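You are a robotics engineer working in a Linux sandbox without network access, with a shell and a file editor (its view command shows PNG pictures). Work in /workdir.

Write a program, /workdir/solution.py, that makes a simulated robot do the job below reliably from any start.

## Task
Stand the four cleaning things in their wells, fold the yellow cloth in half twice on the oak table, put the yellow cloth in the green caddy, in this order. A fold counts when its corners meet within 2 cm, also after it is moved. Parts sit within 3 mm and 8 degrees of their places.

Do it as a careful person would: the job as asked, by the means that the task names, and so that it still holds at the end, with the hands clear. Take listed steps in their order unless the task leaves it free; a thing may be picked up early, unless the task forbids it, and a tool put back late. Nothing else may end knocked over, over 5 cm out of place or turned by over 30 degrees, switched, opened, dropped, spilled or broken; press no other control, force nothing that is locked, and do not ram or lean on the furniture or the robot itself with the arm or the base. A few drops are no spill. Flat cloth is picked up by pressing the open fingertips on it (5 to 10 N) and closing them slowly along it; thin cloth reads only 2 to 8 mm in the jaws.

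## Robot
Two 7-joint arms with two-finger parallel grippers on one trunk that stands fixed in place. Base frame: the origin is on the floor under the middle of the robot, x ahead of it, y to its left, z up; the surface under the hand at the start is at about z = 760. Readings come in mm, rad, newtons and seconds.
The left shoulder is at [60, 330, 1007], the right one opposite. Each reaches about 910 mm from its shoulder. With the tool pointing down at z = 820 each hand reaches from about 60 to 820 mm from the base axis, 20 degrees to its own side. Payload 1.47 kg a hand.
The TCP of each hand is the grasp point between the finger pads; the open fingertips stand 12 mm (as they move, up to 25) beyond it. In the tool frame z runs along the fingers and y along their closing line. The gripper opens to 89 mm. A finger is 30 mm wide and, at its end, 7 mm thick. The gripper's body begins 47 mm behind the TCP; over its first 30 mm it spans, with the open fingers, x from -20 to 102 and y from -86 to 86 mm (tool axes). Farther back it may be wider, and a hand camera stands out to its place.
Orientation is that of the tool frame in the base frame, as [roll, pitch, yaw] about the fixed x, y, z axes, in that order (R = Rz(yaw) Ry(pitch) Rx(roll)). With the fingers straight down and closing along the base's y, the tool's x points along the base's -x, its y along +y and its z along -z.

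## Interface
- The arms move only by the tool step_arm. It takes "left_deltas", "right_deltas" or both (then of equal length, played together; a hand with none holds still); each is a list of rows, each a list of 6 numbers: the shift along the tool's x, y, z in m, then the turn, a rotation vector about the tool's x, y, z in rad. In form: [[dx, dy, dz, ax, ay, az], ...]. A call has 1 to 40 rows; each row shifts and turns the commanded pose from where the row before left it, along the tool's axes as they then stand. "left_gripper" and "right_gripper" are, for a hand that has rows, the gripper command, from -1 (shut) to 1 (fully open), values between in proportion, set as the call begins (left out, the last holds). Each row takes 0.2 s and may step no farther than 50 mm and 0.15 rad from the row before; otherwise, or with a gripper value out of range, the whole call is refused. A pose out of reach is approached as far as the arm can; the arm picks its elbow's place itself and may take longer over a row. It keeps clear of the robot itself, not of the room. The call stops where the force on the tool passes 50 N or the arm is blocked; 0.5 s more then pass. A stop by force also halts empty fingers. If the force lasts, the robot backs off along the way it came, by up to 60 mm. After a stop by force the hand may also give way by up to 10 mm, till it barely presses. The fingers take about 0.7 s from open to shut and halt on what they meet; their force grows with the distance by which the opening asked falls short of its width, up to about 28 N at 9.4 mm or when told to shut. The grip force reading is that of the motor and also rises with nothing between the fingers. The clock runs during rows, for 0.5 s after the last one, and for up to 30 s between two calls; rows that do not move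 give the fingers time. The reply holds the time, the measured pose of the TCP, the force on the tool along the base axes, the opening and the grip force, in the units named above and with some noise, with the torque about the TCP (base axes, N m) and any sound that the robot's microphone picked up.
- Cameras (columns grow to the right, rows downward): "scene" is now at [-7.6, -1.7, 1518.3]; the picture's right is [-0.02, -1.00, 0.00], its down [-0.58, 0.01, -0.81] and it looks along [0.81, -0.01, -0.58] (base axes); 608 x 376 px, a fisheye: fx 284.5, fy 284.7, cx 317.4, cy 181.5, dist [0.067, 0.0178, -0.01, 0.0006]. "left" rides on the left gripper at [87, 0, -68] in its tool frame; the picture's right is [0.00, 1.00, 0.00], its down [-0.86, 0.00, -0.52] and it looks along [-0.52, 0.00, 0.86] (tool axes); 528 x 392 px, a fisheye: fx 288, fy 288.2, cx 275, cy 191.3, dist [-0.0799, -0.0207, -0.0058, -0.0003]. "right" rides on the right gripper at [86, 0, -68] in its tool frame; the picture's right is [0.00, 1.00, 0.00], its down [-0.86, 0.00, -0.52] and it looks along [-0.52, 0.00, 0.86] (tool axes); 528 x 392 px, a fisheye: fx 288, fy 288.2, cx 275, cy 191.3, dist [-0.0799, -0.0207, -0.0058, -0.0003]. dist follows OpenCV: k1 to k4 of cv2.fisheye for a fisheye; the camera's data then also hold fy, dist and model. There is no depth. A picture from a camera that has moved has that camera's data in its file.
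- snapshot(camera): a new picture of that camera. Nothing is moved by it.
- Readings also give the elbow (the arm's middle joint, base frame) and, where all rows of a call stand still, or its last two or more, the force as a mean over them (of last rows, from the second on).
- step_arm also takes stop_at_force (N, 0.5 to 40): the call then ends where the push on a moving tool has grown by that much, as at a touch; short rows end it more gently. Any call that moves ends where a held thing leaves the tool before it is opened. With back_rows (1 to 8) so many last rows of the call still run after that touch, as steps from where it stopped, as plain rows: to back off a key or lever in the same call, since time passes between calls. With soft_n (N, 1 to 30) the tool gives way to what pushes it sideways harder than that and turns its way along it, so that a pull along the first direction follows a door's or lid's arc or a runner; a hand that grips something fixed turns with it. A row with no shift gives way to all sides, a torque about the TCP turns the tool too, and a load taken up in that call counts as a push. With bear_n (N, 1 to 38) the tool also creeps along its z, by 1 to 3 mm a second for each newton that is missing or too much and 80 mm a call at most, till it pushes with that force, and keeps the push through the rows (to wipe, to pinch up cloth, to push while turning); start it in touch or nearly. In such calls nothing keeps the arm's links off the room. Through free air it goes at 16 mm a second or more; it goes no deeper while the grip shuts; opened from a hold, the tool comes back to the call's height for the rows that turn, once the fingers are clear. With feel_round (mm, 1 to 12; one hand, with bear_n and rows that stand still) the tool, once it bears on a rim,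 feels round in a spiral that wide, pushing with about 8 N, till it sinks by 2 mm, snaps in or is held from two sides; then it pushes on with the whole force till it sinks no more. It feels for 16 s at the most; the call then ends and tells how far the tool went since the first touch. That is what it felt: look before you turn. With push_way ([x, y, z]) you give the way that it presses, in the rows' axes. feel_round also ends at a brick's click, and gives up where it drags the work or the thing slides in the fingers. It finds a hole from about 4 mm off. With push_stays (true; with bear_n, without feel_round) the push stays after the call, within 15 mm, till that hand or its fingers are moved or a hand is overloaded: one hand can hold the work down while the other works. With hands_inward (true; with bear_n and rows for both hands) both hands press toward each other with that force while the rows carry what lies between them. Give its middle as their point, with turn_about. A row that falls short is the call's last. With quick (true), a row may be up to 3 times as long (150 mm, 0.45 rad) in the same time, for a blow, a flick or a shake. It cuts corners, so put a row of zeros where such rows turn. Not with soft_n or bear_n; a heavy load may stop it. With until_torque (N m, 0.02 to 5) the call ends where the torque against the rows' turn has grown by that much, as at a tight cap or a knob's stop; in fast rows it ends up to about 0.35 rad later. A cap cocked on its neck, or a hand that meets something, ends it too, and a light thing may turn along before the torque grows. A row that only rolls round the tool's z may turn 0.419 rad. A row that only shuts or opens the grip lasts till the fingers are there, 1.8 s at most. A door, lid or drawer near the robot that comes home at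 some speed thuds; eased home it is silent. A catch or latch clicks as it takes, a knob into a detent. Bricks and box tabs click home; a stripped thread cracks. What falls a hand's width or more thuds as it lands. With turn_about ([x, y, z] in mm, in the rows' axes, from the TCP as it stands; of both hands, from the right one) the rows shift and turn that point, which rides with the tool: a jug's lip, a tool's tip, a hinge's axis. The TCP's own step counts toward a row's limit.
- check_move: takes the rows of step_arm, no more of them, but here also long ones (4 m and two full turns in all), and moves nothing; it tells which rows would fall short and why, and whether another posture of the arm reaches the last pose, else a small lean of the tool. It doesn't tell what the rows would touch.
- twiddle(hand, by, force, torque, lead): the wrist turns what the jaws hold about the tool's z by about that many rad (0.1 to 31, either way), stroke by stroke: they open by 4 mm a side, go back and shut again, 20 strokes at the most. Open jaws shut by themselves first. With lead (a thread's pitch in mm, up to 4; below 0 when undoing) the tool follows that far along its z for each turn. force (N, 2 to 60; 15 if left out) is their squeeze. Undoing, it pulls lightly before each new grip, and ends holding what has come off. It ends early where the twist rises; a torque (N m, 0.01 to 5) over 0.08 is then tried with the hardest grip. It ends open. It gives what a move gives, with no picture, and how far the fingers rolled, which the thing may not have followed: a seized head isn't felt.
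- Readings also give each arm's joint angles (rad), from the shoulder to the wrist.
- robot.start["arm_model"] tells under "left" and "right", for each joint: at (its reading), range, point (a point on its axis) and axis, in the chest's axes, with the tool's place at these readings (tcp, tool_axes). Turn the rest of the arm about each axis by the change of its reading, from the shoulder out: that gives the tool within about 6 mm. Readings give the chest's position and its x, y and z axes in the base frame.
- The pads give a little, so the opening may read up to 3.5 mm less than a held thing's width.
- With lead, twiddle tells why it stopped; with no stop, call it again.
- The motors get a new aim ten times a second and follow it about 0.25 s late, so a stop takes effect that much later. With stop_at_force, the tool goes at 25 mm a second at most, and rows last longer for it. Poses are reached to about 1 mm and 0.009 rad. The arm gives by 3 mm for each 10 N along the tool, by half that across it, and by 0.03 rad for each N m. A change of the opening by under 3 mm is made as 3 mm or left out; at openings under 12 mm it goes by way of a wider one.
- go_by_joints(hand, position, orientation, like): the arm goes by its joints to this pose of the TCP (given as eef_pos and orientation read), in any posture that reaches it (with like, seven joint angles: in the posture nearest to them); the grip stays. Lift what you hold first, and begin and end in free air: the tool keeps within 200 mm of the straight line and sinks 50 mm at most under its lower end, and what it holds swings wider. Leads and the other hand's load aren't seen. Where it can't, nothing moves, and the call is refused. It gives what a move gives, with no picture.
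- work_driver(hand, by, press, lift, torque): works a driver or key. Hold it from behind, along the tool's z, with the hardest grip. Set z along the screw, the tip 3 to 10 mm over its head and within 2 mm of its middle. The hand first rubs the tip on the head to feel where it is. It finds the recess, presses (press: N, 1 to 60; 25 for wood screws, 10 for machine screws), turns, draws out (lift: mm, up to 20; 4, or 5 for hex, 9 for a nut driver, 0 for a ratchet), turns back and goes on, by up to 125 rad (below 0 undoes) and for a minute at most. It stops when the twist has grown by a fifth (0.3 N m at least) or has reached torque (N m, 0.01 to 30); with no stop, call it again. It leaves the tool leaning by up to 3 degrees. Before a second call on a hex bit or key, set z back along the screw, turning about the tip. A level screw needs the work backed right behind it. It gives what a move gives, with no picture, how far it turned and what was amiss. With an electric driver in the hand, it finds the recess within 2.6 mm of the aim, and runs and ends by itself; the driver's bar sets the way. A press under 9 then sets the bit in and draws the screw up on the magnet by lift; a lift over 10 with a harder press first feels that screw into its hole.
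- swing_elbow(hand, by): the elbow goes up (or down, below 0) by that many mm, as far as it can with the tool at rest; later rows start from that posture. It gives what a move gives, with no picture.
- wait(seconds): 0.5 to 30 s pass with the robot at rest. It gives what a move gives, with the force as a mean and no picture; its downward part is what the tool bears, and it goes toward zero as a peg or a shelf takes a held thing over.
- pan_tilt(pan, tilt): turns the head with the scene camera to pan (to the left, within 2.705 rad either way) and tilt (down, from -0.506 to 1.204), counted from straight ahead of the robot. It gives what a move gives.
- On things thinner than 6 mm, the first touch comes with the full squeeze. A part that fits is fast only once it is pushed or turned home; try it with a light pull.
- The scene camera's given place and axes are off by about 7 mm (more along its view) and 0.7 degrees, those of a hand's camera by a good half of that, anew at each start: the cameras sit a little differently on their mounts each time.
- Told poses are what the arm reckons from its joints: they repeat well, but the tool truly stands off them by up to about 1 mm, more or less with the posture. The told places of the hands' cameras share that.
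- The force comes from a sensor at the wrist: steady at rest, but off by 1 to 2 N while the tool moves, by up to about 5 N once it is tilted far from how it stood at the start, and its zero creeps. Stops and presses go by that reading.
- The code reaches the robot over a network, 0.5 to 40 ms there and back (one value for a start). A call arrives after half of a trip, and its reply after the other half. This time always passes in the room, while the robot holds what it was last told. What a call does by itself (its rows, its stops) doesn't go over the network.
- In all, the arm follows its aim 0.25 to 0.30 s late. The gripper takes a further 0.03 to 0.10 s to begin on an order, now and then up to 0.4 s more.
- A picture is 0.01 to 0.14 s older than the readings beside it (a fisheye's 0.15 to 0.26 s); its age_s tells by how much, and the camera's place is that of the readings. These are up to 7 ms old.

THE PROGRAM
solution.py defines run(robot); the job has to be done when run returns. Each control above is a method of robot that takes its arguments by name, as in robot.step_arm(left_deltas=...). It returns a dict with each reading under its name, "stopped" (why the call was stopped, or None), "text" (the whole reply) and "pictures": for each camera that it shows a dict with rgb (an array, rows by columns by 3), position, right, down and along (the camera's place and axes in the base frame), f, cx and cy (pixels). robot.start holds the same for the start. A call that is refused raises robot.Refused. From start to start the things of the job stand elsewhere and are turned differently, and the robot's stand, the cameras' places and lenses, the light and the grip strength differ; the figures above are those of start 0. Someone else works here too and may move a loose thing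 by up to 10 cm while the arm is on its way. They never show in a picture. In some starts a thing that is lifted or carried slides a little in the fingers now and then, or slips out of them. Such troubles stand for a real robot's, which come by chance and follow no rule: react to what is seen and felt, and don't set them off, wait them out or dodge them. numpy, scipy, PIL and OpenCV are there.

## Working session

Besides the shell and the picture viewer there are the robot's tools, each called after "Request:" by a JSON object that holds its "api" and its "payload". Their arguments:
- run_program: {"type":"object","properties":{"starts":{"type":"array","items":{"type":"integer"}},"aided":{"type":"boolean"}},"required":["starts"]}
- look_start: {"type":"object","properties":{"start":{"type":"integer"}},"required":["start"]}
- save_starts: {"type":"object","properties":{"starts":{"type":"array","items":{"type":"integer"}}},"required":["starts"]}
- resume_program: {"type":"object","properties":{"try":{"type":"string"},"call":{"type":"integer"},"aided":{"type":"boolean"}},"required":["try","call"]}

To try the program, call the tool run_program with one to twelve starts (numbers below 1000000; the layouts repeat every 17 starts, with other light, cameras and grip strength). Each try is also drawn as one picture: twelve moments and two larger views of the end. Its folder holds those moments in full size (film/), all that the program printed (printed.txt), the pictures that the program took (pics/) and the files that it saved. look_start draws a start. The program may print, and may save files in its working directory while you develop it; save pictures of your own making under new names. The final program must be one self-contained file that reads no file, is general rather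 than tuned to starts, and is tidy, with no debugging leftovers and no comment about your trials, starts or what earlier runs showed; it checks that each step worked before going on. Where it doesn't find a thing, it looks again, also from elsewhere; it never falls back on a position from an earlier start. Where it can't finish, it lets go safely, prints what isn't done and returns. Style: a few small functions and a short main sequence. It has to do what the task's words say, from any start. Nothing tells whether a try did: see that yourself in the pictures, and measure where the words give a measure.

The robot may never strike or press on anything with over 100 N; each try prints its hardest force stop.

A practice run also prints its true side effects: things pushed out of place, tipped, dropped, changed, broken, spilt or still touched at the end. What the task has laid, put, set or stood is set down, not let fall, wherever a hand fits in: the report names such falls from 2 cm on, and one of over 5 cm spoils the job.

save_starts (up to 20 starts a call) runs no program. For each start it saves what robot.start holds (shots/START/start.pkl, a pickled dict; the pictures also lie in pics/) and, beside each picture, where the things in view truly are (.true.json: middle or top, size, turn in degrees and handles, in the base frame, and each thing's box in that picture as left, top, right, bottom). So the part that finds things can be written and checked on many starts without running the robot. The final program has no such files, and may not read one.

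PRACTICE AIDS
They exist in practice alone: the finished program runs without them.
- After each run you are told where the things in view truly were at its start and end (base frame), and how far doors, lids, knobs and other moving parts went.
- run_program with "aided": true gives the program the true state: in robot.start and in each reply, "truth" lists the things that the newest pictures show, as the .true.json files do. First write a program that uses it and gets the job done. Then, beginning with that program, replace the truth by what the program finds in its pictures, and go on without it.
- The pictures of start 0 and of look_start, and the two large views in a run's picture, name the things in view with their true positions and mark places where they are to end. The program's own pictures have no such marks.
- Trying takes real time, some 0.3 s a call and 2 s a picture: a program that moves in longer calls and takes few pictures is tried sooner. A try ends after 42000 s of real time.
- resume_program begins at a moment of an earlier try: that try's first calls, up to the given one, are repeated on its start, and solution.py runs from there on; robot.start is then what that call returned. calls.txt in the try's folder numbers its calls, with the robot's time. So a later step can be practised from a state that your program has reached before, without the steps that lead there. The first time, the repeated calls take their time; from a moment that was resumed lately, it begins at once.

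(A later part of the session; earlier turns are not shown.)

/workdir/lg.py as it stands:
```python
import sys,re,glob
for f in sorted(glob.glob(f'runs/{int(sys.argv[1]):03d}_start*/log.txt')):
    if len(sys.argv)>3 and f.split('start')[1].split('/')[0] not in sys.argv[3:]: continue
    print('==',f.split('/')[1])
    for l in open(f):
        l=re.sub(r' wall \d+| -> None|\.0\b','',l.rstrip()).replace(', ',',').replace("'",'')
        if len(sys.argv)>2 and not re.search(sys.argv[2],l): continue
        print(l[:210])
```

```bash
cd /workdir; python lg.py 32 '^(XX|EXC|spread|fold_|FINAL|   legs|   SHORT|   CHECK|   !|pinch -> False)'
```

```text
== 032_start35
spread T [[412,-71,753],[412,-361,755],[644,-361,761],[701,-80,761]] gaps [289,232,290,287] max 403 0.93 c 77 t 123
   legs left -117.8 118.2 lean [-0.01,-0]
   legs right -115.8 79.2 lean [-0.01,0]
fold_once T [[594,-78,761],[581,-369,761],[579,-378,761],[598,-83,763]] gaps [7,9,291,296] max 300 0.47 c 101 t 159.3
fold_again T [[603,-101,767],[597,-93,761],[604,-91,763],[603,-96,764]] gaps [6,8,12,5] max 12 0.24 c 125 t 203.8
   ! call 147 [] stopped in row 2 (right hand): the held thing left the tool; the commanded pose is now the measured one r[477.5,-164.9,847.1] F[-0.1,0,0.4] w75.5
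FINAL T [[477,115,765],[663,89,791],[477,121,780],[475,120,768]] gaps [6,189,190,12] max 192 0.25 [T,[561,137],1.29]
== 032_start37
spread T [[363,-56,757],[366,-347,759],[598,-345,761],[650,-61,761]] gaps [287,232,291,289] max 403 0.93 c 78 t 125.6
   legs left -116.1 116.8 lean [-0,-0]
   legs right -119.2 78.8 lean [-0.01,-0]
fold_once T [[547,-67,761],[516,-360,761],[502,-369,761],[548,-77,763]] gaps [10,17,295,296] max 305 0.46 c 103 t 159.5
fold_again T [[608,-79,767],[612,-74,761],[624,-85,761],[605,-77,764]] gaps [5,16,9,21] max 21 0.25 c 127 t 207.2
FINAL T [[494,180,772],[481,186,765],[494,196,765],[491,177,769]] gaps [5,16,16,20] max 20 0.25 [T,[554,147],4.64]
== 032_start39
spread T [[383,-34,761],[366,-326,760],[599,-344,761],[660,-77,761]] gaps [280,234,292,274] max 385 0.91 c 65 t 109.1
   legs left -115.4 110.6 lean [-0.01,0]
   legs right -115.1 94.4 lean [0,-0]
fold_once T [[543,-57,764],[541,-349,761],[545,-356,762],[538,-72,775]] gaps [19,8,292,284] max 299 0.47 c 90 t 145.8
fold_again T [[604,-82,774],[606,-83,761],[613,-80,763],[598,-80,764]] gaps [12,8,13,15] max 15 0.24 c 114 t 190
FINAL T [[424,296,777],[418,299,765],[416,305,767],[422,290,768]] gaps [11,7,14,16] max 16 0.23 [T,[532,247],3.28]
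== 032_start40
spread T [[358,-72,756],[362,-361,751],[591,-371,761],[651,-82,761]] gaps [293,229,289,295] max 402 0.91 c 66 t 114.8
   legs left -118 116.9 lean [-0,-0]
   legs right -115.2 76.7 lean [-0.01,-0]
fold_once T [[545,-74,761],[540,-367,761],[546,-375,761],[548,-78,763]] gaps [5,10,293,297] max 301 0.47 c 90 t 150.8
fold_again T [[609,-105,768],[604,-103,761],[612,-96,762],[609,-103,764]] gaps [4,11,9,8] max 11 0.24 c 114 t 194.6
FINAL T [[475,129,772],[463,129,765],[458,136,766],[471,131,769]] gaps [5,9,14,14] max 19 0.25 [T,[534,80],4.57]
== 032_start41
   ! call 63 [] stopped in row 10 (right hand): the held thing left the tool; the commanded pose is now the measured one l[497.2,-123.8,1065.2] F[-0.2,0,-0.1] w2.4 r[494.5,-373.5,1064.1] F[-0.4,-0.5,-0.3] w0
XX draw_taut Failed(the cloth has slipped from a hand) line [733] l[493.4,-91.7,1069.8] F[0,0.2,-0.1] w2.4 r[493,-407.4,1068.4] F[-0.5,-0.5,-0.4] w0 T [[542,-92,799],[473,-195,761],[508,-98,810],[503,-91,1031]]
XX spread Failed(the cloth has slipped from a hand) line [788,733] l[493.4,-91.7,1069.8] F[0,0.2,-0.1] w2.4 r[493,-407.4,1068.4] F[-0.5,-0.5,-0.4] w0 T [[542,-92,799],[473,-195,761],[508,-98,810],[503,-91,1031]
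EXC [File "solution.py",line 788,in spread,File "solution.py",line 964,in g,File "solution.py",line 733,in draw_taut,<run_path>.Failed: the cloth has slipped from a hand]
== 032_start42
spread T [[464,-52,754],[463,-343,756],[741,-353,761],[754,-61,761]] gaps [290,278,291,292] max 409 0.96 c 79 t 133.2
   legs left -115.4 117.5 lean [-0.01,0]
   legs right -115.4 111.4 lean [-0.01,-0]
fold_once T [[643,-56,764],[640,-347,761],[644,-354,762],[648,-60,765]] gaps [6,8,291,294] max 298 0.48 c 103 t 170.2
fold_again T [[633,-85,768],[632,-81,761],[638,-76,762],[634,-81,765]] gaps [5,8,8,7] max 12 0.25 c 127 t 215
FINAL T [[600,149,771],[591,151,765],[585,154,766],[599,152,769]] gaps [4,7,11,14] max 17 0.25 [T,[663,120],4.8]
== 032_start43
spread T [[445,-39,761],[416,-328,762],[649,-354,761],[645,-79,762]] gaps [204,234,290,275] max 375 0.85 c 78 t 130
   legs left -118.4 31.1 lean [-0.01,0]
   legs right -116.9 86.7 lean [-0.01,-0]
fold_once T [[595,-76,761],[591,-369,761],[595,-375,762],[596,-80,762]] gaps [4,7,293,295] max 299 0.46 c 102 t 166.7
fold_again T [[605,-106,766],[606,-104,761],[611,-100,762],[606,-105,764]] gaps [2,6,5,7] max 9 0.24 c 126 t 209.8
   ! call 138 [] stopped in row 2 (right hand): the held thing left the tool; the commanded pose is now the measured one r[477.3,-160.6,846.2] F[-0.3,-0.6,-1] w76
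FINAL T [[540,139,770],[507,137,765],[529,147,765],[541,141,768]] gaps [3,24,33,14] max 34 0.26 [T,[588,89],4.47]
== 032_start45
spread T [[411,-50,754],[413,-340,757],[651,-345,761],[674,-75,761]] gaps [264,238,290,271] max 380 0.87 c 60 t 100
   legs left -100.6 99.3 lean [-0.01,-0]
   legs right -114.8 85.1 lean [-0.01,0]
fold_once T [[573,-47,762],[591,-337,761],[591,-352,761],[591,-63,773]] gaps [26,15,291,289] max 306 0.5 c 84 t 135.3
fold_again T [[626,-98,770],[604,-70,761],[617,-67,761],[619,-75,762]] gaps [25,13,37,8] max 37 0.26 c 116 t 190.5
FINAL T [[600,140,765],[515,118,771],[519,100,777],[525,96,773]] gaps [87,19,88,8] max 91 0.25 [T,[575,162],1.99]
== 032_start46
spread T [[412,-171,738],[414,-459,736],[634,-468,761],[695,-185,761]] gaps [284,222,288,289] max 393 0.89 c 77 t 120.9
   legs left -129.9 100.7 lean [-0.01,-0.05]
   legs right -140.5 51.2 lean [-0.01,-0]
fold_once T [[606,-174,761],[563,-413,761],[564,-483,761],[579,-190,764]] gaps [32,70,243,293] max 312 0.54 c 100 t 156.5
   ! call 116 [] stopped in row 2 (right hand): the held thing left the tool; the commanded pose is now the measured one r[562.5,-269.9,843.2] F[0,-0.1,0.3] w76.2
fold_again T [[611,-232,767],[538,-231,761],[604,-219,761],[598,-258,765]] gaps [29,67,73,40] max 73 0.31 c 134 t 216.8
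FINAL T [[499,9,774],[491,-52,765],[479,-8,765],[607,23,768]] gaps [109,46,62,132] max 138 0.29 [T,[568,-21],4.87]
== 032_start48
spread T [[369,-152,734],[364,-441,736],[582,-448,761],[632,-170,761]] gaps [265,220,289,282] max 382 0.86 c 73 t 108.2
   legs left -143.5 88.6 lean [-0.01,0]
   legs right -144 58 lean [-0.01,-0]
fold_once T [[558,-157,761],[525,-447,761],[516,-457,762],[517,-162,765]] gaps [41,13,292,295] max 303 0.5 c 96 t 142.3
fold_again T [[582,-209,784],[581,-208,761],[589,-208,764],[586,-218,767]] gaps [20,9,23,11] max 23 0.24 c 127 t 197.2
FINAL T [[490,70,780],[474,73,765],[578,96,765],[611,83,765]] gaps [123,107,22,35] max 137 0.28 [T,[554,6],3.14]
```

```bash
cd /workdir && ls && ls src dev && cat mk.sh
```

```text
__pycache__
dev
lg.py
mk.sh
mont.py
pics
runs
shots
solution.py
src
start0
summ.py
tops.py
v
dev:
b2.py
base.py
cal.py
cam.py
e1.py
e10.py
e11.py
e12.py
e13.py
e14.py
e15.py
e16.py
e17.py
e18.py
e19.py
e2.py
e20.py
e21.py
e22.py
e23.py
e3.py
e4.py
e5.py
e6.py
e7.py
e8.py
e9.py
ik.py
l3.py
l4.py
l5.py
l6.py
l7.py
m1.py
m2.py
mounts.pkl
off.py
r1.py
raw.py
shim.py
t1.py
t10.py
t11.py
t12.py
t13.py
t14.py
t15.py
t16.py
t17.py
t18.py
t19.py
t2.py
t3.py
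t4.py
t5.py
t6.py
t7.py
t8.py
t9.py
tops.py
wrap.py

src:
p1.py
p2.py
p3.py
p4.py
p5.py
#!/bin/bash
# usage: mk.sh [dev main]
cd /workdir
if [ -z "$1" ]; then cat src/p?.py > solution.py; else cat src/p?.py dev/shim.py dev/$1.py > solution.py; fi
python -c "import ast;ast.parse(open('solution.py').read())" && wc -l solution.py
```

```bash
cd /workdir && cat src/p1.py src/p2.py
```

```text
"""Stand the cleaning things in their wells, fold the cloth twice and lay it in the caddy.

Lengths are in mm and angles in rad, in the robot's base frame. A hand pose is the vector
(x, y, z, yaw, lean x, lean y); at yaw 0 the hand's camera is on the side toward the robot.
"""
import copy
import itertools
from collections import namedtuple

import cv2
import numpy as np
from numpy import pi
from numpy.linalg import norm
from scipy.optimize import least_squares
from scipy.spatial.transform import Rotation

LEFT, RIGHT = BOTH = ('left', 'right')
SHOULDER = {LEFT: np.array([60., 330, 1007]), RIGHT: np.array([60., -330, 1007])}
CAMERA = np.array([87., 0, -68])     # in the tool's axes
TABLE, TRAY, RIM = 760., 764., 786.  # heights of the table, the caddy's floor and its rim
WELL_ROW = -94.4                     # along the caddy, from its middle

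# grip: height of the grip; well: place across the caddy; profile: (height, radius);
# marks: (height, colours seen there), the first one on the top.
Item = namedtuple('Item', 'name grip well profile marks')
ITEMS = (
    Item('lens brush', 50, -77.2, ((0, 8.8), (1, 9), (40, 8.8), (60, 7), (72, 9.8), (80, 10.5), (87, 8.3), (90, 4.5)),
         ((88, 'dark'), (76, 'dark'), (40, 'red'), (25, 'red'), (10, 'red'))),
    Item('swab tube', 62, -36.4, ((0, 11.8), (1, 12), (74, 12), (75, 12.5), (86, 12.5), (88, 11.5)),
         ((88, 'orange'), (82, 'orange'), (68, 'white'), (40, 'white orange'), (7, 'white'))),
    Item('alcohol bottle', 56, 11.6, ((0, 13.7), (3, 15), (60, 15), (70, 9.5), (89, 9.5), (90, 9.2)),
         ((90, 'white'), (83, 'white'), (55, 'teal brown'), (30, 'teal brown'), (6, 'brown'))),
    Item('screen spray', 78, 66.4, ((0, 17.3), (2, 18), (84, 18), (92, 9.5), (114, 9.5), (116, 8.5)),
         ((116, 'blue'), (106, 'blue'), (76, 'white'), (40, 'white blue'), (7, 'white'))),
)


class Failed(Exception):
    """A step did not work."""


# ---------------------------------------------------------------- geometry

def unit(v):
    return np.asarray(v, float) / norm(v)


def angle(v):
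    return np.arctan2(v[1], v[0])


def heading(a):
    return np.stack([np.cos(a), np.sin(a)], -1)


def turned(v, a):
    return np.asarray(v, float) @ np.array([heading(a), heading(a + pi / 2)])


def wrap(a, low=-pi, period=2 * pi):
    return (a - low) % period + low


def at_height(xy, z):
    xy = np.asarray(xy, float)
    return np.concatenate([xy, (0 * xy[..., 0] + z)[..., None]], -1)


def grid(centre, half, step=1.):
    """The points of a square, indexed by x and y."""
    s = np.arange(-half, half + step / 2, step)
    return np.stack(np.meshgrid(centre[0] + s, centre[1] + s, indexing='ij'), -1)


def peak(score):
    return np.unravel_index(score.argmax(), score.shape)


# ---------------------------------------------------------------- seeing

def colour_masks(rgb):
    """Sorts pixels by their channels' ratios and by their brightness against the table's."""
    r, g, b = cv2.split(cv2.GaussianBlur(rgb, (0, 0), .8) + 2)
    wood = (g < .58 * r) & (b < .36 * g)
    light = np.maximum(r, b) / (np.median(r[wood]) if wood.any() else 90)
    g, b = g / r, b / g
    return dict(
        wood=wood, red=(g < .3) & (b > .3), brown=(g < .62) & (light < .64),
        orange=(g > .35) & (g < .7) & (b > .2) & (light > .65),
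        white=(g > .57) & (g < 1.15) & (b > .62) & (b < 1.25) & (light > .5),
        dark=(g > .55) & (g < 1.2) & (b > .6) & (light < .62) & (light > .06),
        blue=(g > .9) & (b > 1.25), teal=(g > 1.05) & (b > .8) & (b < 1.3),
        green=(g > 1.2) & (b < .9), yellow=(g > .64) & (g < 1.1) & (b < .55))


class View:
    """A picture of a hand's camera with that camera's place."""

    def __init__(self, picture, opening):
        self.rgb = picture['rgb'].astype(np.float32)
        self.place = np.array(picture['position'], float)
        u, _, v = np.linalg.svd(np.column_stack([picture[k] for k in ('right', 'down', 'along')]))
        self.axes = u @ v
        self.focal = np.array([picture['f'], picture['fy']])
        self.centre = np.array([picture['cx'], picture['cy']])
        self.angles = np.linspace(0, 1.05, 500)
        self.radii = self.angles * np.polyval([*picture['dist'][::-1], 1], self.angles ** 2)
        rows, columns = np.indices(self.rgb.shape[:2])
        below, aside = rows - self.centre[1] - 28, abs(columns - self.centre[0])
        fingers = (aside < 16 + 1.3 * opening + .6 * below) & ((aside > 1.1 * opening - 8) | (below > 70))
        self.clear = np.uint8(~((below > 0) & fingers | (below > 105)))
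        self.masks = colour_masks(self.rgb)
        smooth = cv2.GaussianBlur(self.rgb, (0, 0), .6) + 4
        self.tone = np.dstack([smooth / smooth.sum(2, keepdims=True), .2 * np.log(smooth.sum(2))])

    def hide(self, points):
        """Leaves out what lies behind these points."""
        cv2.fillConvexPoly(self.clear, cv2.convexHull(np.int32(self.pixels(points).clip(-2000, 2000))), 0)

    def corrected(self, mount):
        """The view with the camera shifted and turned on its mount."""
        view = copy.copy(self)
        view.place = self.place + self.axes @ mount[:3]
        view.axes = self.axes @ Rotation.from_rotvec(mount[3:] / 300).as_matrix()
        return view

    def pixels(self, points):
        v = (points - self.place) @ self.axes
        r = np.hypot(v[..., 0], v[..., 1]) + 1e-9
        bent = np.interp(np.arctan2(r, v[..., 2]), self.angles, self.radii, right=9)
        return v[..., :2] * (bent / r)[..., None] * self.focal + self.centre

    def on_table(self, pixels):
        w = (pixels - self.centre) / self.focal
        r = norm(w, axis=-1, keepdims=True) + 1e-9
        a = np.interp(r, self.radii, self.angles)
        ray = np.concatenate([w * np.sin(a) / r, np.cos(a)], -1) @ self.axes.T
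        return self.place[:2] + ray[..., :2] * (TABLE - self.place[2]) / ray[..., 2:]

    def sample(self, image, points):
        """The values of an image of this view at a two-dimensional array of points."""
        return cv2.remap(np.float32(image), np.float32(self.pixels(points)), None, cv2.INTER_LINEAR)

    def colour(self, names):
        """The mask of the unhidden pixels that have one of the named colours."""
        return np.any([self.masks[name] for name in names.split()], 0) * self.clear

    def map(self, names, xy, z):
        """Where, of a grid of places at one height, the named colours are seen."""
        return self.sample(self.colour(names), at_height(xy, z))


def grain_matches(a, b, centre, half=200):
    """Pairs of pixels at which two views show the same grain of the table."""
    xy = grid(centre, half)
    bare = a.map('wood', xy, TABLE) * b.map('wood', xy, TABLE)
    grain = [v.sample(v.rgb[..., :2].sum(2), at_height(xy, TABLE)) for v in (a, b)]
    grain = [cv2.GaussianBlur(g, (0, 0), 1) / (cv2.GaussianBlur(g, (0, 0), 8) + 5) for g in grain]
    pairs = []
    for i, j in itertools.product(range(40, 2 * half - 40, 24), repeat=2):
        patch = np.s_[i - 24:i + 25, j - 24:j + 25]
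        if bare[patch].mean() > .93:
            score = cv2.matchTemplate(grain[1][i - 40:i + 41, j - 40:j + 41], grain[0][patch], cv2.TM_CCOEFF_NORMED)
            if score.max() > .7:
                pairs.append([a.pixels(at_height(xy[i, j], TABLE)),
                              b.pixels(at_height(xy[i, j] + peak(score) - 16, TABLE))])
    return np.reshape(pairs, (-1, 2, 2))


def fit_mount(views, centre):
    """The error of a camera's mount that makes its views agree on the table's grain."""
    matches = [(a, b, grain_matches(a, b, centre)) for a, b in itertools.combinations(views, 2)]

    def misfit(mount):
        apart = [a.corrected(mount).on_table(m[:, 0]) - b.corrected(mount).on_table(m[:, 1]) for a, b, m in matches]
        return np.concatenate([np.concatenate(apart).ravel(), mount / 4])
    return least_squares(misfit, np.zeros(6), loss='soft_l1', f_scale=.7).x


def edge_strength(view, points, normals, weights, shifts):
    """For each shift of an outline, how strongly the picture changes across it."""
    points = points + at_height(shifts.reshape(-1, 1, 2), 0)
    inner, outer = (view.sample(view.rgb, points + at_height(side * normals, 0)) for side in (-.7, .7))
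    change = np.sqrt(norm((inner - outer) * [.6, .8, 1.4], axis=2) + 4)
    return (change @ weights).reshape(shifts.shape[:-1])


def silhouette(view, item, foot):
    """Points and outward normals of the outline that an upright item shows to a view."""
    height, radius = np.transpose(item.profile)
    z = np.unique(np.r_[np.arange(0, height[-1], 2.), height])
    r, z = np.interp(z, height, radius), z + foot[2]
    scale = (view.place[2] - foot[2]) / (view.place[2] - z)
    middles, radii = (foot - view.place)[:2] * scale[:, None], r * scale
    around = heading(np.linspace(0, 2 * pi, 72, endpoint=False))
    rings = middles[:, None] + radii[:, None, None] * around
    ring, k = np.nonzero((norm(rings[:, :, None] - middles, axis=3) > radii - .02).all(2))
    return at_height(foot[:2] + r[ring, None] * around[k], z[ring]), around[k]


def likeness(view, item, xy, base):
    """For a grid of places, how well a view shows the item's colours there, set off from both sides."""
    toward = view.place[:2] - xy
    toward /= norm(toward, axis=2, keepdims=True) + 1e-9
    aside, marks = turned(toward, pi / 2), []
    for k, (z, names) in enumerate(item.marks):
        r = np.interp(z, *np.transpose(item.profile))
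        front = xy + (k > 0) * r * toward
        on, *beside = (view.sample(view.tone, at_height(front + side * max(r + 7, 15) * aside, base + z))
                       for side in (0, 1, -1))
        contrast = norm(beside - on, axis=3).min(0)
        mark = view.map(names, front, base + z) * (contrast / .14).clip(0, 1)
        marks.append(.6 * mark + .4 * cv2.dilate(mark, None))
    ground = np.maximum(*(view.map('wood orange', xy + side * aside, base) for side in (26, -26)))
    return cv2.GaussianBlur(marks[0] ** .5 * np.mean(marks[1:], 0) ** 1.5 * (1 + np.maximum(ground, base > TABLE)) / 2, (0, 0), 1)


def fit_item(views, item, foot, up_to=120, half=8):
    """The foot of an upright item, refined on its outline up to a height."""
    for shifts in (grid((0, 0), half, .8), grid((0, 0), 1.2, .1)):
        outlines = [silhouette(view, item, foot) for view in views]
        strength = sum(edge_strength(view, points, normals, points[:, 2] < foot[2] + up_to, shifts)
                       for view, (points, normals) in zip(views, outlines))
        foot = foot + at_height(shifts[peak(strength)], 0)
    return foot


def find_item(views, item, centre, half, base=TABLE):
    """The foot of an upright item within a square, or None."""
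    xy = grid(centre, half, 2)
    scores = [likeness(view, item, xy, base) for view in views]
    best = peak(np.sum(np.power(scores, 3), 0))
    seen = [view for view, score in zip(views, scores) if score[best] > .42]
    return fit_item(seen, item, at_height(xy[best], base)) if seen else None


class Caddy(namedtuple('Caddy', 'middle yaw')):
    """The caddy's place; its yaw points from the wells to the tray."""

    def point(self, along, across=0.):
        return self.middle + turned(np.stack(np.broadcast_arrays(along, across), -1), self.yaw)

    def well(self, item):
        return self.point(WELL_ROW, item.well)

    def outline(self):
        """Points and outward normals of the wells' mouths and of the foam around them."""
        around, s = heading(np.linspace(0, 2 * pi, 48, endpoint=False)), np.linspace(-.85, .85, 24)
        points = [self.well(item) + (width_of(item) / 2 + .5) * around for item in ITEMS]
        normals = [around] * len(ITEMS)
        for side in (-1, 1):
            points += [self.point(WELL_ROW + 28.4 * side, 92 * s), self.point(WELL_ROW + 28 * s, 92.4 * side)]
            normals += [heading(self.yaw + a + 0 * s) for a in (0, pi / 2)]
        return at_height(np.concatenate(points), RIM), np.concatenate(normals)


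def width_of(item):
    return 2 * item.profile[1][1]


def fit_caddy(views, caddy, half):
    """The caddy's place, refined on the edges that the views show."""
    for half, step in ((half, 1), (1.6, .2)):
        shifts, points = grid((0, 0), half, step), caddy.outline()[0]
        seen = [view.sample(cv2.erode(view.clear, np.ones((9, 9))), points[None])[0] for view in views]
        turns = [Caddy(caddy.point(WELL_ROW) - WELL_ROW * heading(yaw), yaw)
                 for yaw in caddy.yaw + np.arange(-4, 5) * step / 90]
        strength = np.array([sum(edge_strength(view, *c.outline(), weights, shifts)
                                 for view, weights in zip(views, seen)) for c in turns])
        k, i, j = peak(strength)
        caddy = Caddy(turns[k].middle + shifts[i, j], turns[k].yaw)
    return caddy


def find_caddy(views, centre, half, yaws=np.arange(0, 2 * pi, .05)):
    """The caddy with its middle within a square, or None. A part of it may be hidden."""
    xy, local = grid(centre, half + 172, 4), grid((0, 0), 172, 4)
    green, dark, wood = (np.mean([v.map(c, xy, RIM) for v in views], 0) for c in ('green', 'dark', 'wood'))
    scores = []
    for yaw in yaws:
        along, across = np.moveaxis(turned(local, -yaw), 2, 0)
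        inside = (abs(along) < 126) & (abs(across) < 96)
        tray = inside & (along > -66)
        parts = ((green, 2. * tray - 1), (dark, .5 * (inside & ~tray)), (wood, -1. * inside))
        scores.append(sum(cv2.matchTemplate(seen, np.float32(part), cv2.TM_CCORR) for seen, part in parts))
    k, i, j = peak(np.array(scores))
    if scores[k][i, j] < 400:
        return None
    return fit_caddy(views, Caddy(grid(centre, half, 4)[i, j], yaws[k]), 11)


# ---------------------------------------------------------------- moving

def pose(point, yaw, lean=(0, 0)):
    return np.array([*point, yaw, *lean], float)


ACROSS = -1.5 * pi  # the yaw that closes along x with the camera on the right
PARKED = {LEFT: (pose((470, 130, 1000), ACROSS), [-.4, .2, .9, 1.8, -.1, 1.3, -1]),
          RIGHT: (pose((540, -560, 1000), -pi), [.3, .4, -.9, 1.6, .3, 1.3, -.6])}


def tool_axes(q):
    leaning = Rotation.from_rotvec([q[5], -q[4], 0]) * Rotation.from_rotvec([0, 0, q[3]])
    return leaning.as_matrix() @ np.diag([-1., 1, -1])


def pose_of(point, axes, near):
    """The pose with these tool axes, its yaw within half a turn of `near`."""
    lean = axes[:2, 2] / (norm(axes[:2, 2]) + 1e-12) * np.arccos(np.clip(-axes[2, 2], -1, 1))
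    return pose(point, wrap(-angle(tool_axes(pose(point, 0, lean)).T @ axes[:, 0]), near - pi), lean)


def raised(q, by):
    return q + [0, 0, by, 0, 0, 0]


def azimuth(hand, point):
    return angle(point[:2] - SHOULDER[hand][:2])


def stretch_of(hand, q):
    """How far the wrist is from the shoulder; the arm allows 645 mm."""
    z = tool_axes(q)[:, 2]
    wrist = q[:3] - 247 * z - SHOULDER[hand]
    return np.hypot(wrist @ z, norm(wrist - (wrist @ z) * z) - 76)


def reaching(hand, point, yaw, lean=(0, 0), part=(0, 0, 0), limit=625):
    """The pose that brings a part of the tool to a point, leaning outward if the arm needs it."""
    for extra in np.arange(0, 1, .02):
        q = pose(point, yaw, lean + extra * heading(azimuth(hand, point)))
        q[:3] -= tool_axes(q) @ part
        if stretch_of(hand, q) < limit:
            break
    return q


class Arms:
    """The robot with its newest readings. A goal is a dict of poses by hand."""

    def __init__(self, robot):
        self.robot, self.state = robot, robot.start
        self.mounts = {hand: np.zeros(6) for hand in BOTH}

    def read(self, hand, name):
        return np.array(self.state[f'{hand}_{name}'], float)

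    def pose(self, hand):
        point = self.read(hand, 'eef_pos')
        roll = self.read(hand, 'joint angles')[6] * (1 if hand == LEFT else -1)
        axes = Rotation.from_euler('xyz', self.read(hand, 'orientation')).as_matrix()
        return pose_of(point, axes, azimuth(hand, point) + roll - pi)

    def step(self, rows, opening=None, **options):
        """Plays rows, given by hand, and returns why they were stopped, or None."""
        for hand in rows:
            options[hand + '_deltas'] = np.array(rows[hand], float).tolist()
            if opening is not None:
                options[hand + '_gripper'] = float(np.clip(opening / 44.4 - 1, -1, 1))
        self.state = self.robot.step_arm(**options)
        return self.state['stopped']

    def stay(self, hands, count=1, **options):
        return self.step({hand: np.zeros((count, 6)) for hand in hands}, **options)

    def attempt(self, *goals, stride=45, **options):
        """Moves straight from goal to goal and returns why that was stopped, or None."""
        hands = list(goals[0])
        way = [np.array([self.pose(hand) for hand in hands])]
        for goal in goals:
            change = np.array([goal[hand] for hand in hands]) - way[-1]
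            count = max(1, *norm(change[:, :3], axis=1) / stride, *norm(change[:, 3:], axis=1) / .125)
            way += list(np.linspace(way[-1], way[-1] + change, int(np.ceil(count)) + 1)[1:])
        rows = np.array([[[*tool_axes(a).T @ (b - a)[:3] / 1000,
                           *Rotation.from_matrix(tool_axes(a).T @ tool_axes(b)).as_rotvec()]
                          for a, b in zip(before, after)] for before, after in zip(way, way[1:])])
        for first in range(0, len(rows), 40):
            if self.step(dict(zip(hands, rows[first:first + 40].swapaxes(0, 1))), **options):
                break
        return self.state['stopped']

    def move(self, *goals, **options):
        """Moves through the goals and makes sure of the last one."""
        for way in (goals, goals[-1:]):
            stopped = self.attempt(*way, **options)
            if stopped and 'left the tool' in stopped:
                stopped = self.attempt(*way, **options)
            if stopped:
                raise Failed(f'the arm was stopped ({stopped})')
            short = max(norm((self.pose(hand) - q)[:3]) for hand, q in goals[-1].items())
            if short < 12:
                return
        raise Failed('a place is out of reach')

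    def lift(self, hands, by, **options):
        poses = {hand: raised(self.pose(hand), by) for hand in hands}
        self.move({hand: reaching(hand, q[:3], q[3], q[4:], limit=642) for hand, q in poses.items()}, **options)

    def park(self, hand):
        """Takes a hand aside and gives its arm a posture that is far from the joints' ends."""
        q, joints = PARKED[hand]
        self.attempt({hand: q})
        orientation = Rotation.from_matrix(tool_axes(q)).as_euler('xyz').tolist()
        self.state = self.robot.go_by_joints(hand=hand, position=q[:3].tolist(), orientation=orientation, like=joints)

    def look(self, hand):
        self.robot.wait(seconds=.5)
        picture = self.robot.snapshot(camera=hand)['pictures'][hand]
        return View(picture, self.read(hand, 'grip_width')).corrected(self.mounts[hand])


def viewpoint(hand, xy, z, yaw):
    """The pose whose camera looks nearly straight down from this place."""
    return reaching(hand, at_height(xy, z), yaw, -.4 * heading(yaw), CAMERA)


def survey(arms):
    """Looks over the table from four sides with each hand and calibrates the cameras on that."""
    views = {hand: [] for hand in BOTH}
    arms.lift(BOTH, 60, opening=0)
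    for x, y, yaw in ((540, 260, -.5), (590, 230, -pi / 2), (620, 320, -pi), (590, 370, -1.45 * pi)):
        arms.move({LEFT: viewpoint(LEFT, (x, y), 1150, yaw), RIGHT: viewpoint(RIGHT, (x, y - 600), 1150, yaw)})
        for hand in BOTH:
            views[hand].append(arms.look(hand))
    for hand in BOTH:
        arms.mounts[hand] = fit_mount(views[hand], (640, SHOULDER[hand][1] * .9))
    return [view.corrected(arms.mounts[hand]) for hand in BOTH for view in views[hand]]
```

```bash
cd /workdir && cat src/p3.py src/p4.py
```

```text
# ---------------------------------------------------------------- the cleaning things

CRUISE = 890  # a height that clears all four things


class Bench:
    """What has been seen of the table: its front edge, its bare part, the caddy, the items' feet and the cloth."""

    def __init__(self, arms):
        self.arms = arms
        views = survey(arms)
        self.edge = front_edge(views)
        self.bare = bare_strips(views, self.edge)
        self.cloth = (self.edge + 160, -250)
        self.caddy = find_caddy(views, (580, 100), 260) or self.search(find_caddy)
        self.feet = {item: find_item(views[:4], item, (620, 300), 320) for item in ITEMS}

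    def search(self, find):
        """Looks from one place after another till something is found."""
        for x, y in itertools.product((520, 700), (420, 220, 20)):
            self.arms.move({LEFT: viewpoint(LEFT, (x, y), 1130, -pi)}, opening=0)
            found = find([self.arms.look(LEFT)], (x, y), 220)
            if found is not None:
                return found
        raise Failed('it is nowhere to be seen')

    def others(self, item):
        return {other: foot for other, foot in self.feet.items() if other != item and foot is not None}

    def follow_caddy(self, view):
        """Notes where the caddy is now and tells whether it has been moved."""
        before = self.caddy
        found = find_caddy([view], before.middle, 120, before.yaw + np.arange(-10, 11) * .05) or before
        moved = norm(found.point(WELL_ROW) - before.point(WELL_ROW)) > 20
        self.caddy = found if moved else fit_caddy([view], before, 6)
        return moved


def holding(item, foot, yaw, lean):
    """The pose that holds an item upright, the hand leaning about its closing line."""
    return pose(foot + [0, 0, item.grip], yaw, -lean * heading(yaw))


def room_for_hand(q, opening, feet):
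    """The gap that the hand and its line of sight, coming down to this pose, leave to the items on these feet."""
    gaps = [25]
    for item, foot in feet.items():
        axis = foot + np.outer(np.arange(item.profile[-1][0], -100, -8), [0, 0, 1])
        x, y, z = ((axis - q[:3]) @ tool_axes(q)).T
        across = abs(y) - np.interp(-z, [-25, 0, 40], [opening / 2 + 10, opening / 2 + 25, 86])
        along = np.maximum(-20 - x, x - np.where(z < -38, 105, 20))
        gaps.extend((np.hypot(across.clip(0), along.clip(0)) - width_of(item) / 2)[z < 35])
        gaps.append(np.hypot(x[0] - np.clip(x[0], 0, 60), y[0]) / 2)
    return min(gaps)


def best_yaw(item, foot, lean, others):
    """The yaw at which the left hand can best hold an item at this place, and how good it is."""
    def worth(turn):
        q = holding(item, foot, outward + turn, lean)
        excess = max(stretch_of(LEFT, raised(q, by)) - 638 for by in (0, 60))
        return room_for_hand(q, width_of(item) + 20, others) - 3 * max(excess, 0) - 2 * abs(turn)
    outward = azimuth(LEFT, foot) - pi
    turn = max(np.linspace(-2.4, 2.4, 33), key=worth)
    return outward + turn, worth(turn)


def above(q, z):
    """The pose at another height, drawn in toward the left shoulder if the arm needs it."""
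    q = raised(q, z - q[2])
    while stretch_of(LEFT, q) > 638:
        q[:2] -= 3 * heading(azimuth(LEFT, q))
    return q


def pick_item(bench, item):
    """Grips the item where it stands now and lifts it. Returns the hand's lean and the grip's height."""
    arms, others = bench.arms, bench.others(item)
    for _ in range(5):
        if bench.feet[item] is None:
            bench.feet[item] = bench.search(lambda views, *square: find_item(views, item, *square))
        foot, well = bench.feet[item], at_height(bench.caddy.well(item), TRAY)
        lean = max((0, .15, .3, .45), key=lambda a: sum(best_yaw(item, p, a, others)[1] for p in (foot, well)) - 30 * a)
        yaw = best_yaw(item, foot, lean, others)[0]
        arms.move({LEFT: above(holding(item, foot, yaw, lean), CRUISE + 30)}, opening=width_of(item) + 20)
        bench.feet[item] = seen = find_item([arms.look(LEFT)], item, foot, 120)
        if seen is not None and norm(seen - foot) < 8:
            break
    else:
        raise Failed('it was not seen standing still')
    grip = holding(item, seen, yaw, lean)
    arms.move({LEFT: above(grip, TABLE + item.profile[-1][0] + 35)}, {LEFT: grip}, stride=20)
    arms.stay([LEFT], opening=0)
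    height = arms.pose(LEFT)[2] - TABLE
    arms.move({LEFT: raised(grip, 40)}, {LEFT: above(grip, CRUISE + item.grip)}, stride=30)
    if abs(arms.read(LEFT, 'grip_width') - width_of(item) + 1) > 3:
        raise Failed('it is not in the jaws')
    return lean, height


def insert_item(bench, item, lean, height):
    """Lowers the held item into its well, aiming by one picture of both, and lets go."""
    arms = bench.arms

    def carrying(xy, z):
        return {LEFT: above(pose(at_height(xy, 0), yaw, -lean * heading(yaw)), z + height)}

    def look_past_item():
        view, foot = arms.look(LEFT), arms.pose(LEFT)[:3] - [0, 0, height]
        seen = fit_item([view], item, foot, 25, 4)
        view.hide(silhouette(view, item, seen)[0])
        return bench.follow_caddy(view), (foot - seen)[:2]

    for miss in ((0, 0), (0, 0), (0, 0), (1.2, 0), (-1.2, 0), (0, 1.2), (0, -1.2), (2.4, 0), (-2.4, 0)):
        yaw = best_yaw(item, at_height(bench.caddy.well(item), TRAY), lean, bench.others(item))[0]
        arms.move(carrying(bench.caddy.point(-40), CRUISE + 30))
        look_past_item()
        arms.move(*(carrying(bench.caddy.well(item), z) for z in (CRUISE, RIM + 14)), stride=30)
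        moved, offset = look_past_item()
        aim = bench.caddy.well(item) + offset + turned(miss, yaw)
        if not moved:
            arms.attempt(carrying(aim, RIM + 8), carrying(aim, TRAY - 5), stride=4, stop_at_force=4)
            if arms.pose(LEFT)[2] < TRAY + height + 8:
                break
            height = arms.pose(LEFT)[2] - RIM
        arms.move(carrying(arms.pose(LEFT)[:2], CRUISE))
    else:
        raise Failed('it does not go into its well')
    arms.stay([LEFT], opening=width_of(item) + 14)
    arms.move({LEFT: raised(arms.pose(LEFT), 60)}, {LEFT: above(arms.pose(LEFT), CRUISE + 30)}, stride=25)
    bench.feet[item] = at_height(bench.caddy.well(item), TRAY)


# ---------------------------------------------------------------- seeing the cloth

SIDE = 292  # of the cloth
Box = namedtuple('Box', 'middle yaw size')


def outline_in(view, centre, z=TABLE + 2):
    """The cloth's outline, counterclockwise, or None."""
    xy = grid(centre, 280)
    mask = cv2.morphologyEx(np.uint8(view.map('yellow', xy, z) > .5), cv2.MORPH_OPEN, np.ones((5, 5)))
    contours = cv2.findContours(mask, cv2.RETR_EXTERNAL, cv2.CHAIN_APPROX_NONE)[0]
    contours = [c for c in contours if cv2.contourArea(c) > 3000]
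    if not contours:
        return None
    columns, rows = max(contours, key=cv2.contourArea)[:, 0].T
    return xy[rows, columns]


def middle_of(outline):
    moments = cv2.moments(np.float32(outline))
    return np.array([moments['m10'], moments['m01']]) / moments['m00']


def outermost(outline, direction):
    return outline[(outline @ heading(direction)).argmax()]


def box_of(outline):
    """The rectangle around an outline; its yaw is that of the side nearest to x."""
    middle, _, degrees = cv2.minAreaRect(np.float32(outline))
    yaw = wrap(np.radians(degrees), -pi / 4, pi / 2)
    return Box(np.array(middle), yaw, np.ptp(turned(outline, -yaw), axis=0))


def side_from(outline, corner, way):
    """A corner set onto the side that leaves it this way round, and that side's direction."""
    run = outline[(norm(outline - corner, axis=1).argmin() + way * np.arange(8, 90)) % len(outline)]
    run = run[norm(run - corner, axis=1) < 66]
    along = np.linalg.svd(run - run.mean(0))[2][0]
    along *= np.sign(along @ (run.mean(0) - corner))
    return run.mean(0) + along * (along @ (corner - run.mean(0))), along


def heap_corners(outline):
    """The corners at the two ends of the heap's open hem, by the hand that is to take them."""
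    right = outermost(outline, -2.1)
    return {LEFT: outermost(outline, angle(right - middle_of(outline)) + 2.6), RIGHT: right}


def front_edge(views):
    """The x of the table's front edge."""
    xy = grid((450, -230), 220)
    wood = sum(view.map('wood', xy, TABLE) for view in views)
    seen = sum(view.sample(view.clear, at_height(xy, TABLE)) for view in views)
    return xy[(np.median(wood / (seen + .1), axis=1) > .5).argmax(), 0, 0] - .5


def bare_strips(views, edge):
    """The values of y at which the table holds nothing but the cloth, as far in as the cloth needs."""
    xy = grid((edge + 150, -280), 440, 2)[152:290]
    bare = np.max([view.map('wood yellow orange', xy, TABLE) for view in views], 0)
    return xy[0, cv2.medianBlur(bare, 5).min(0) > .4, 1]
```

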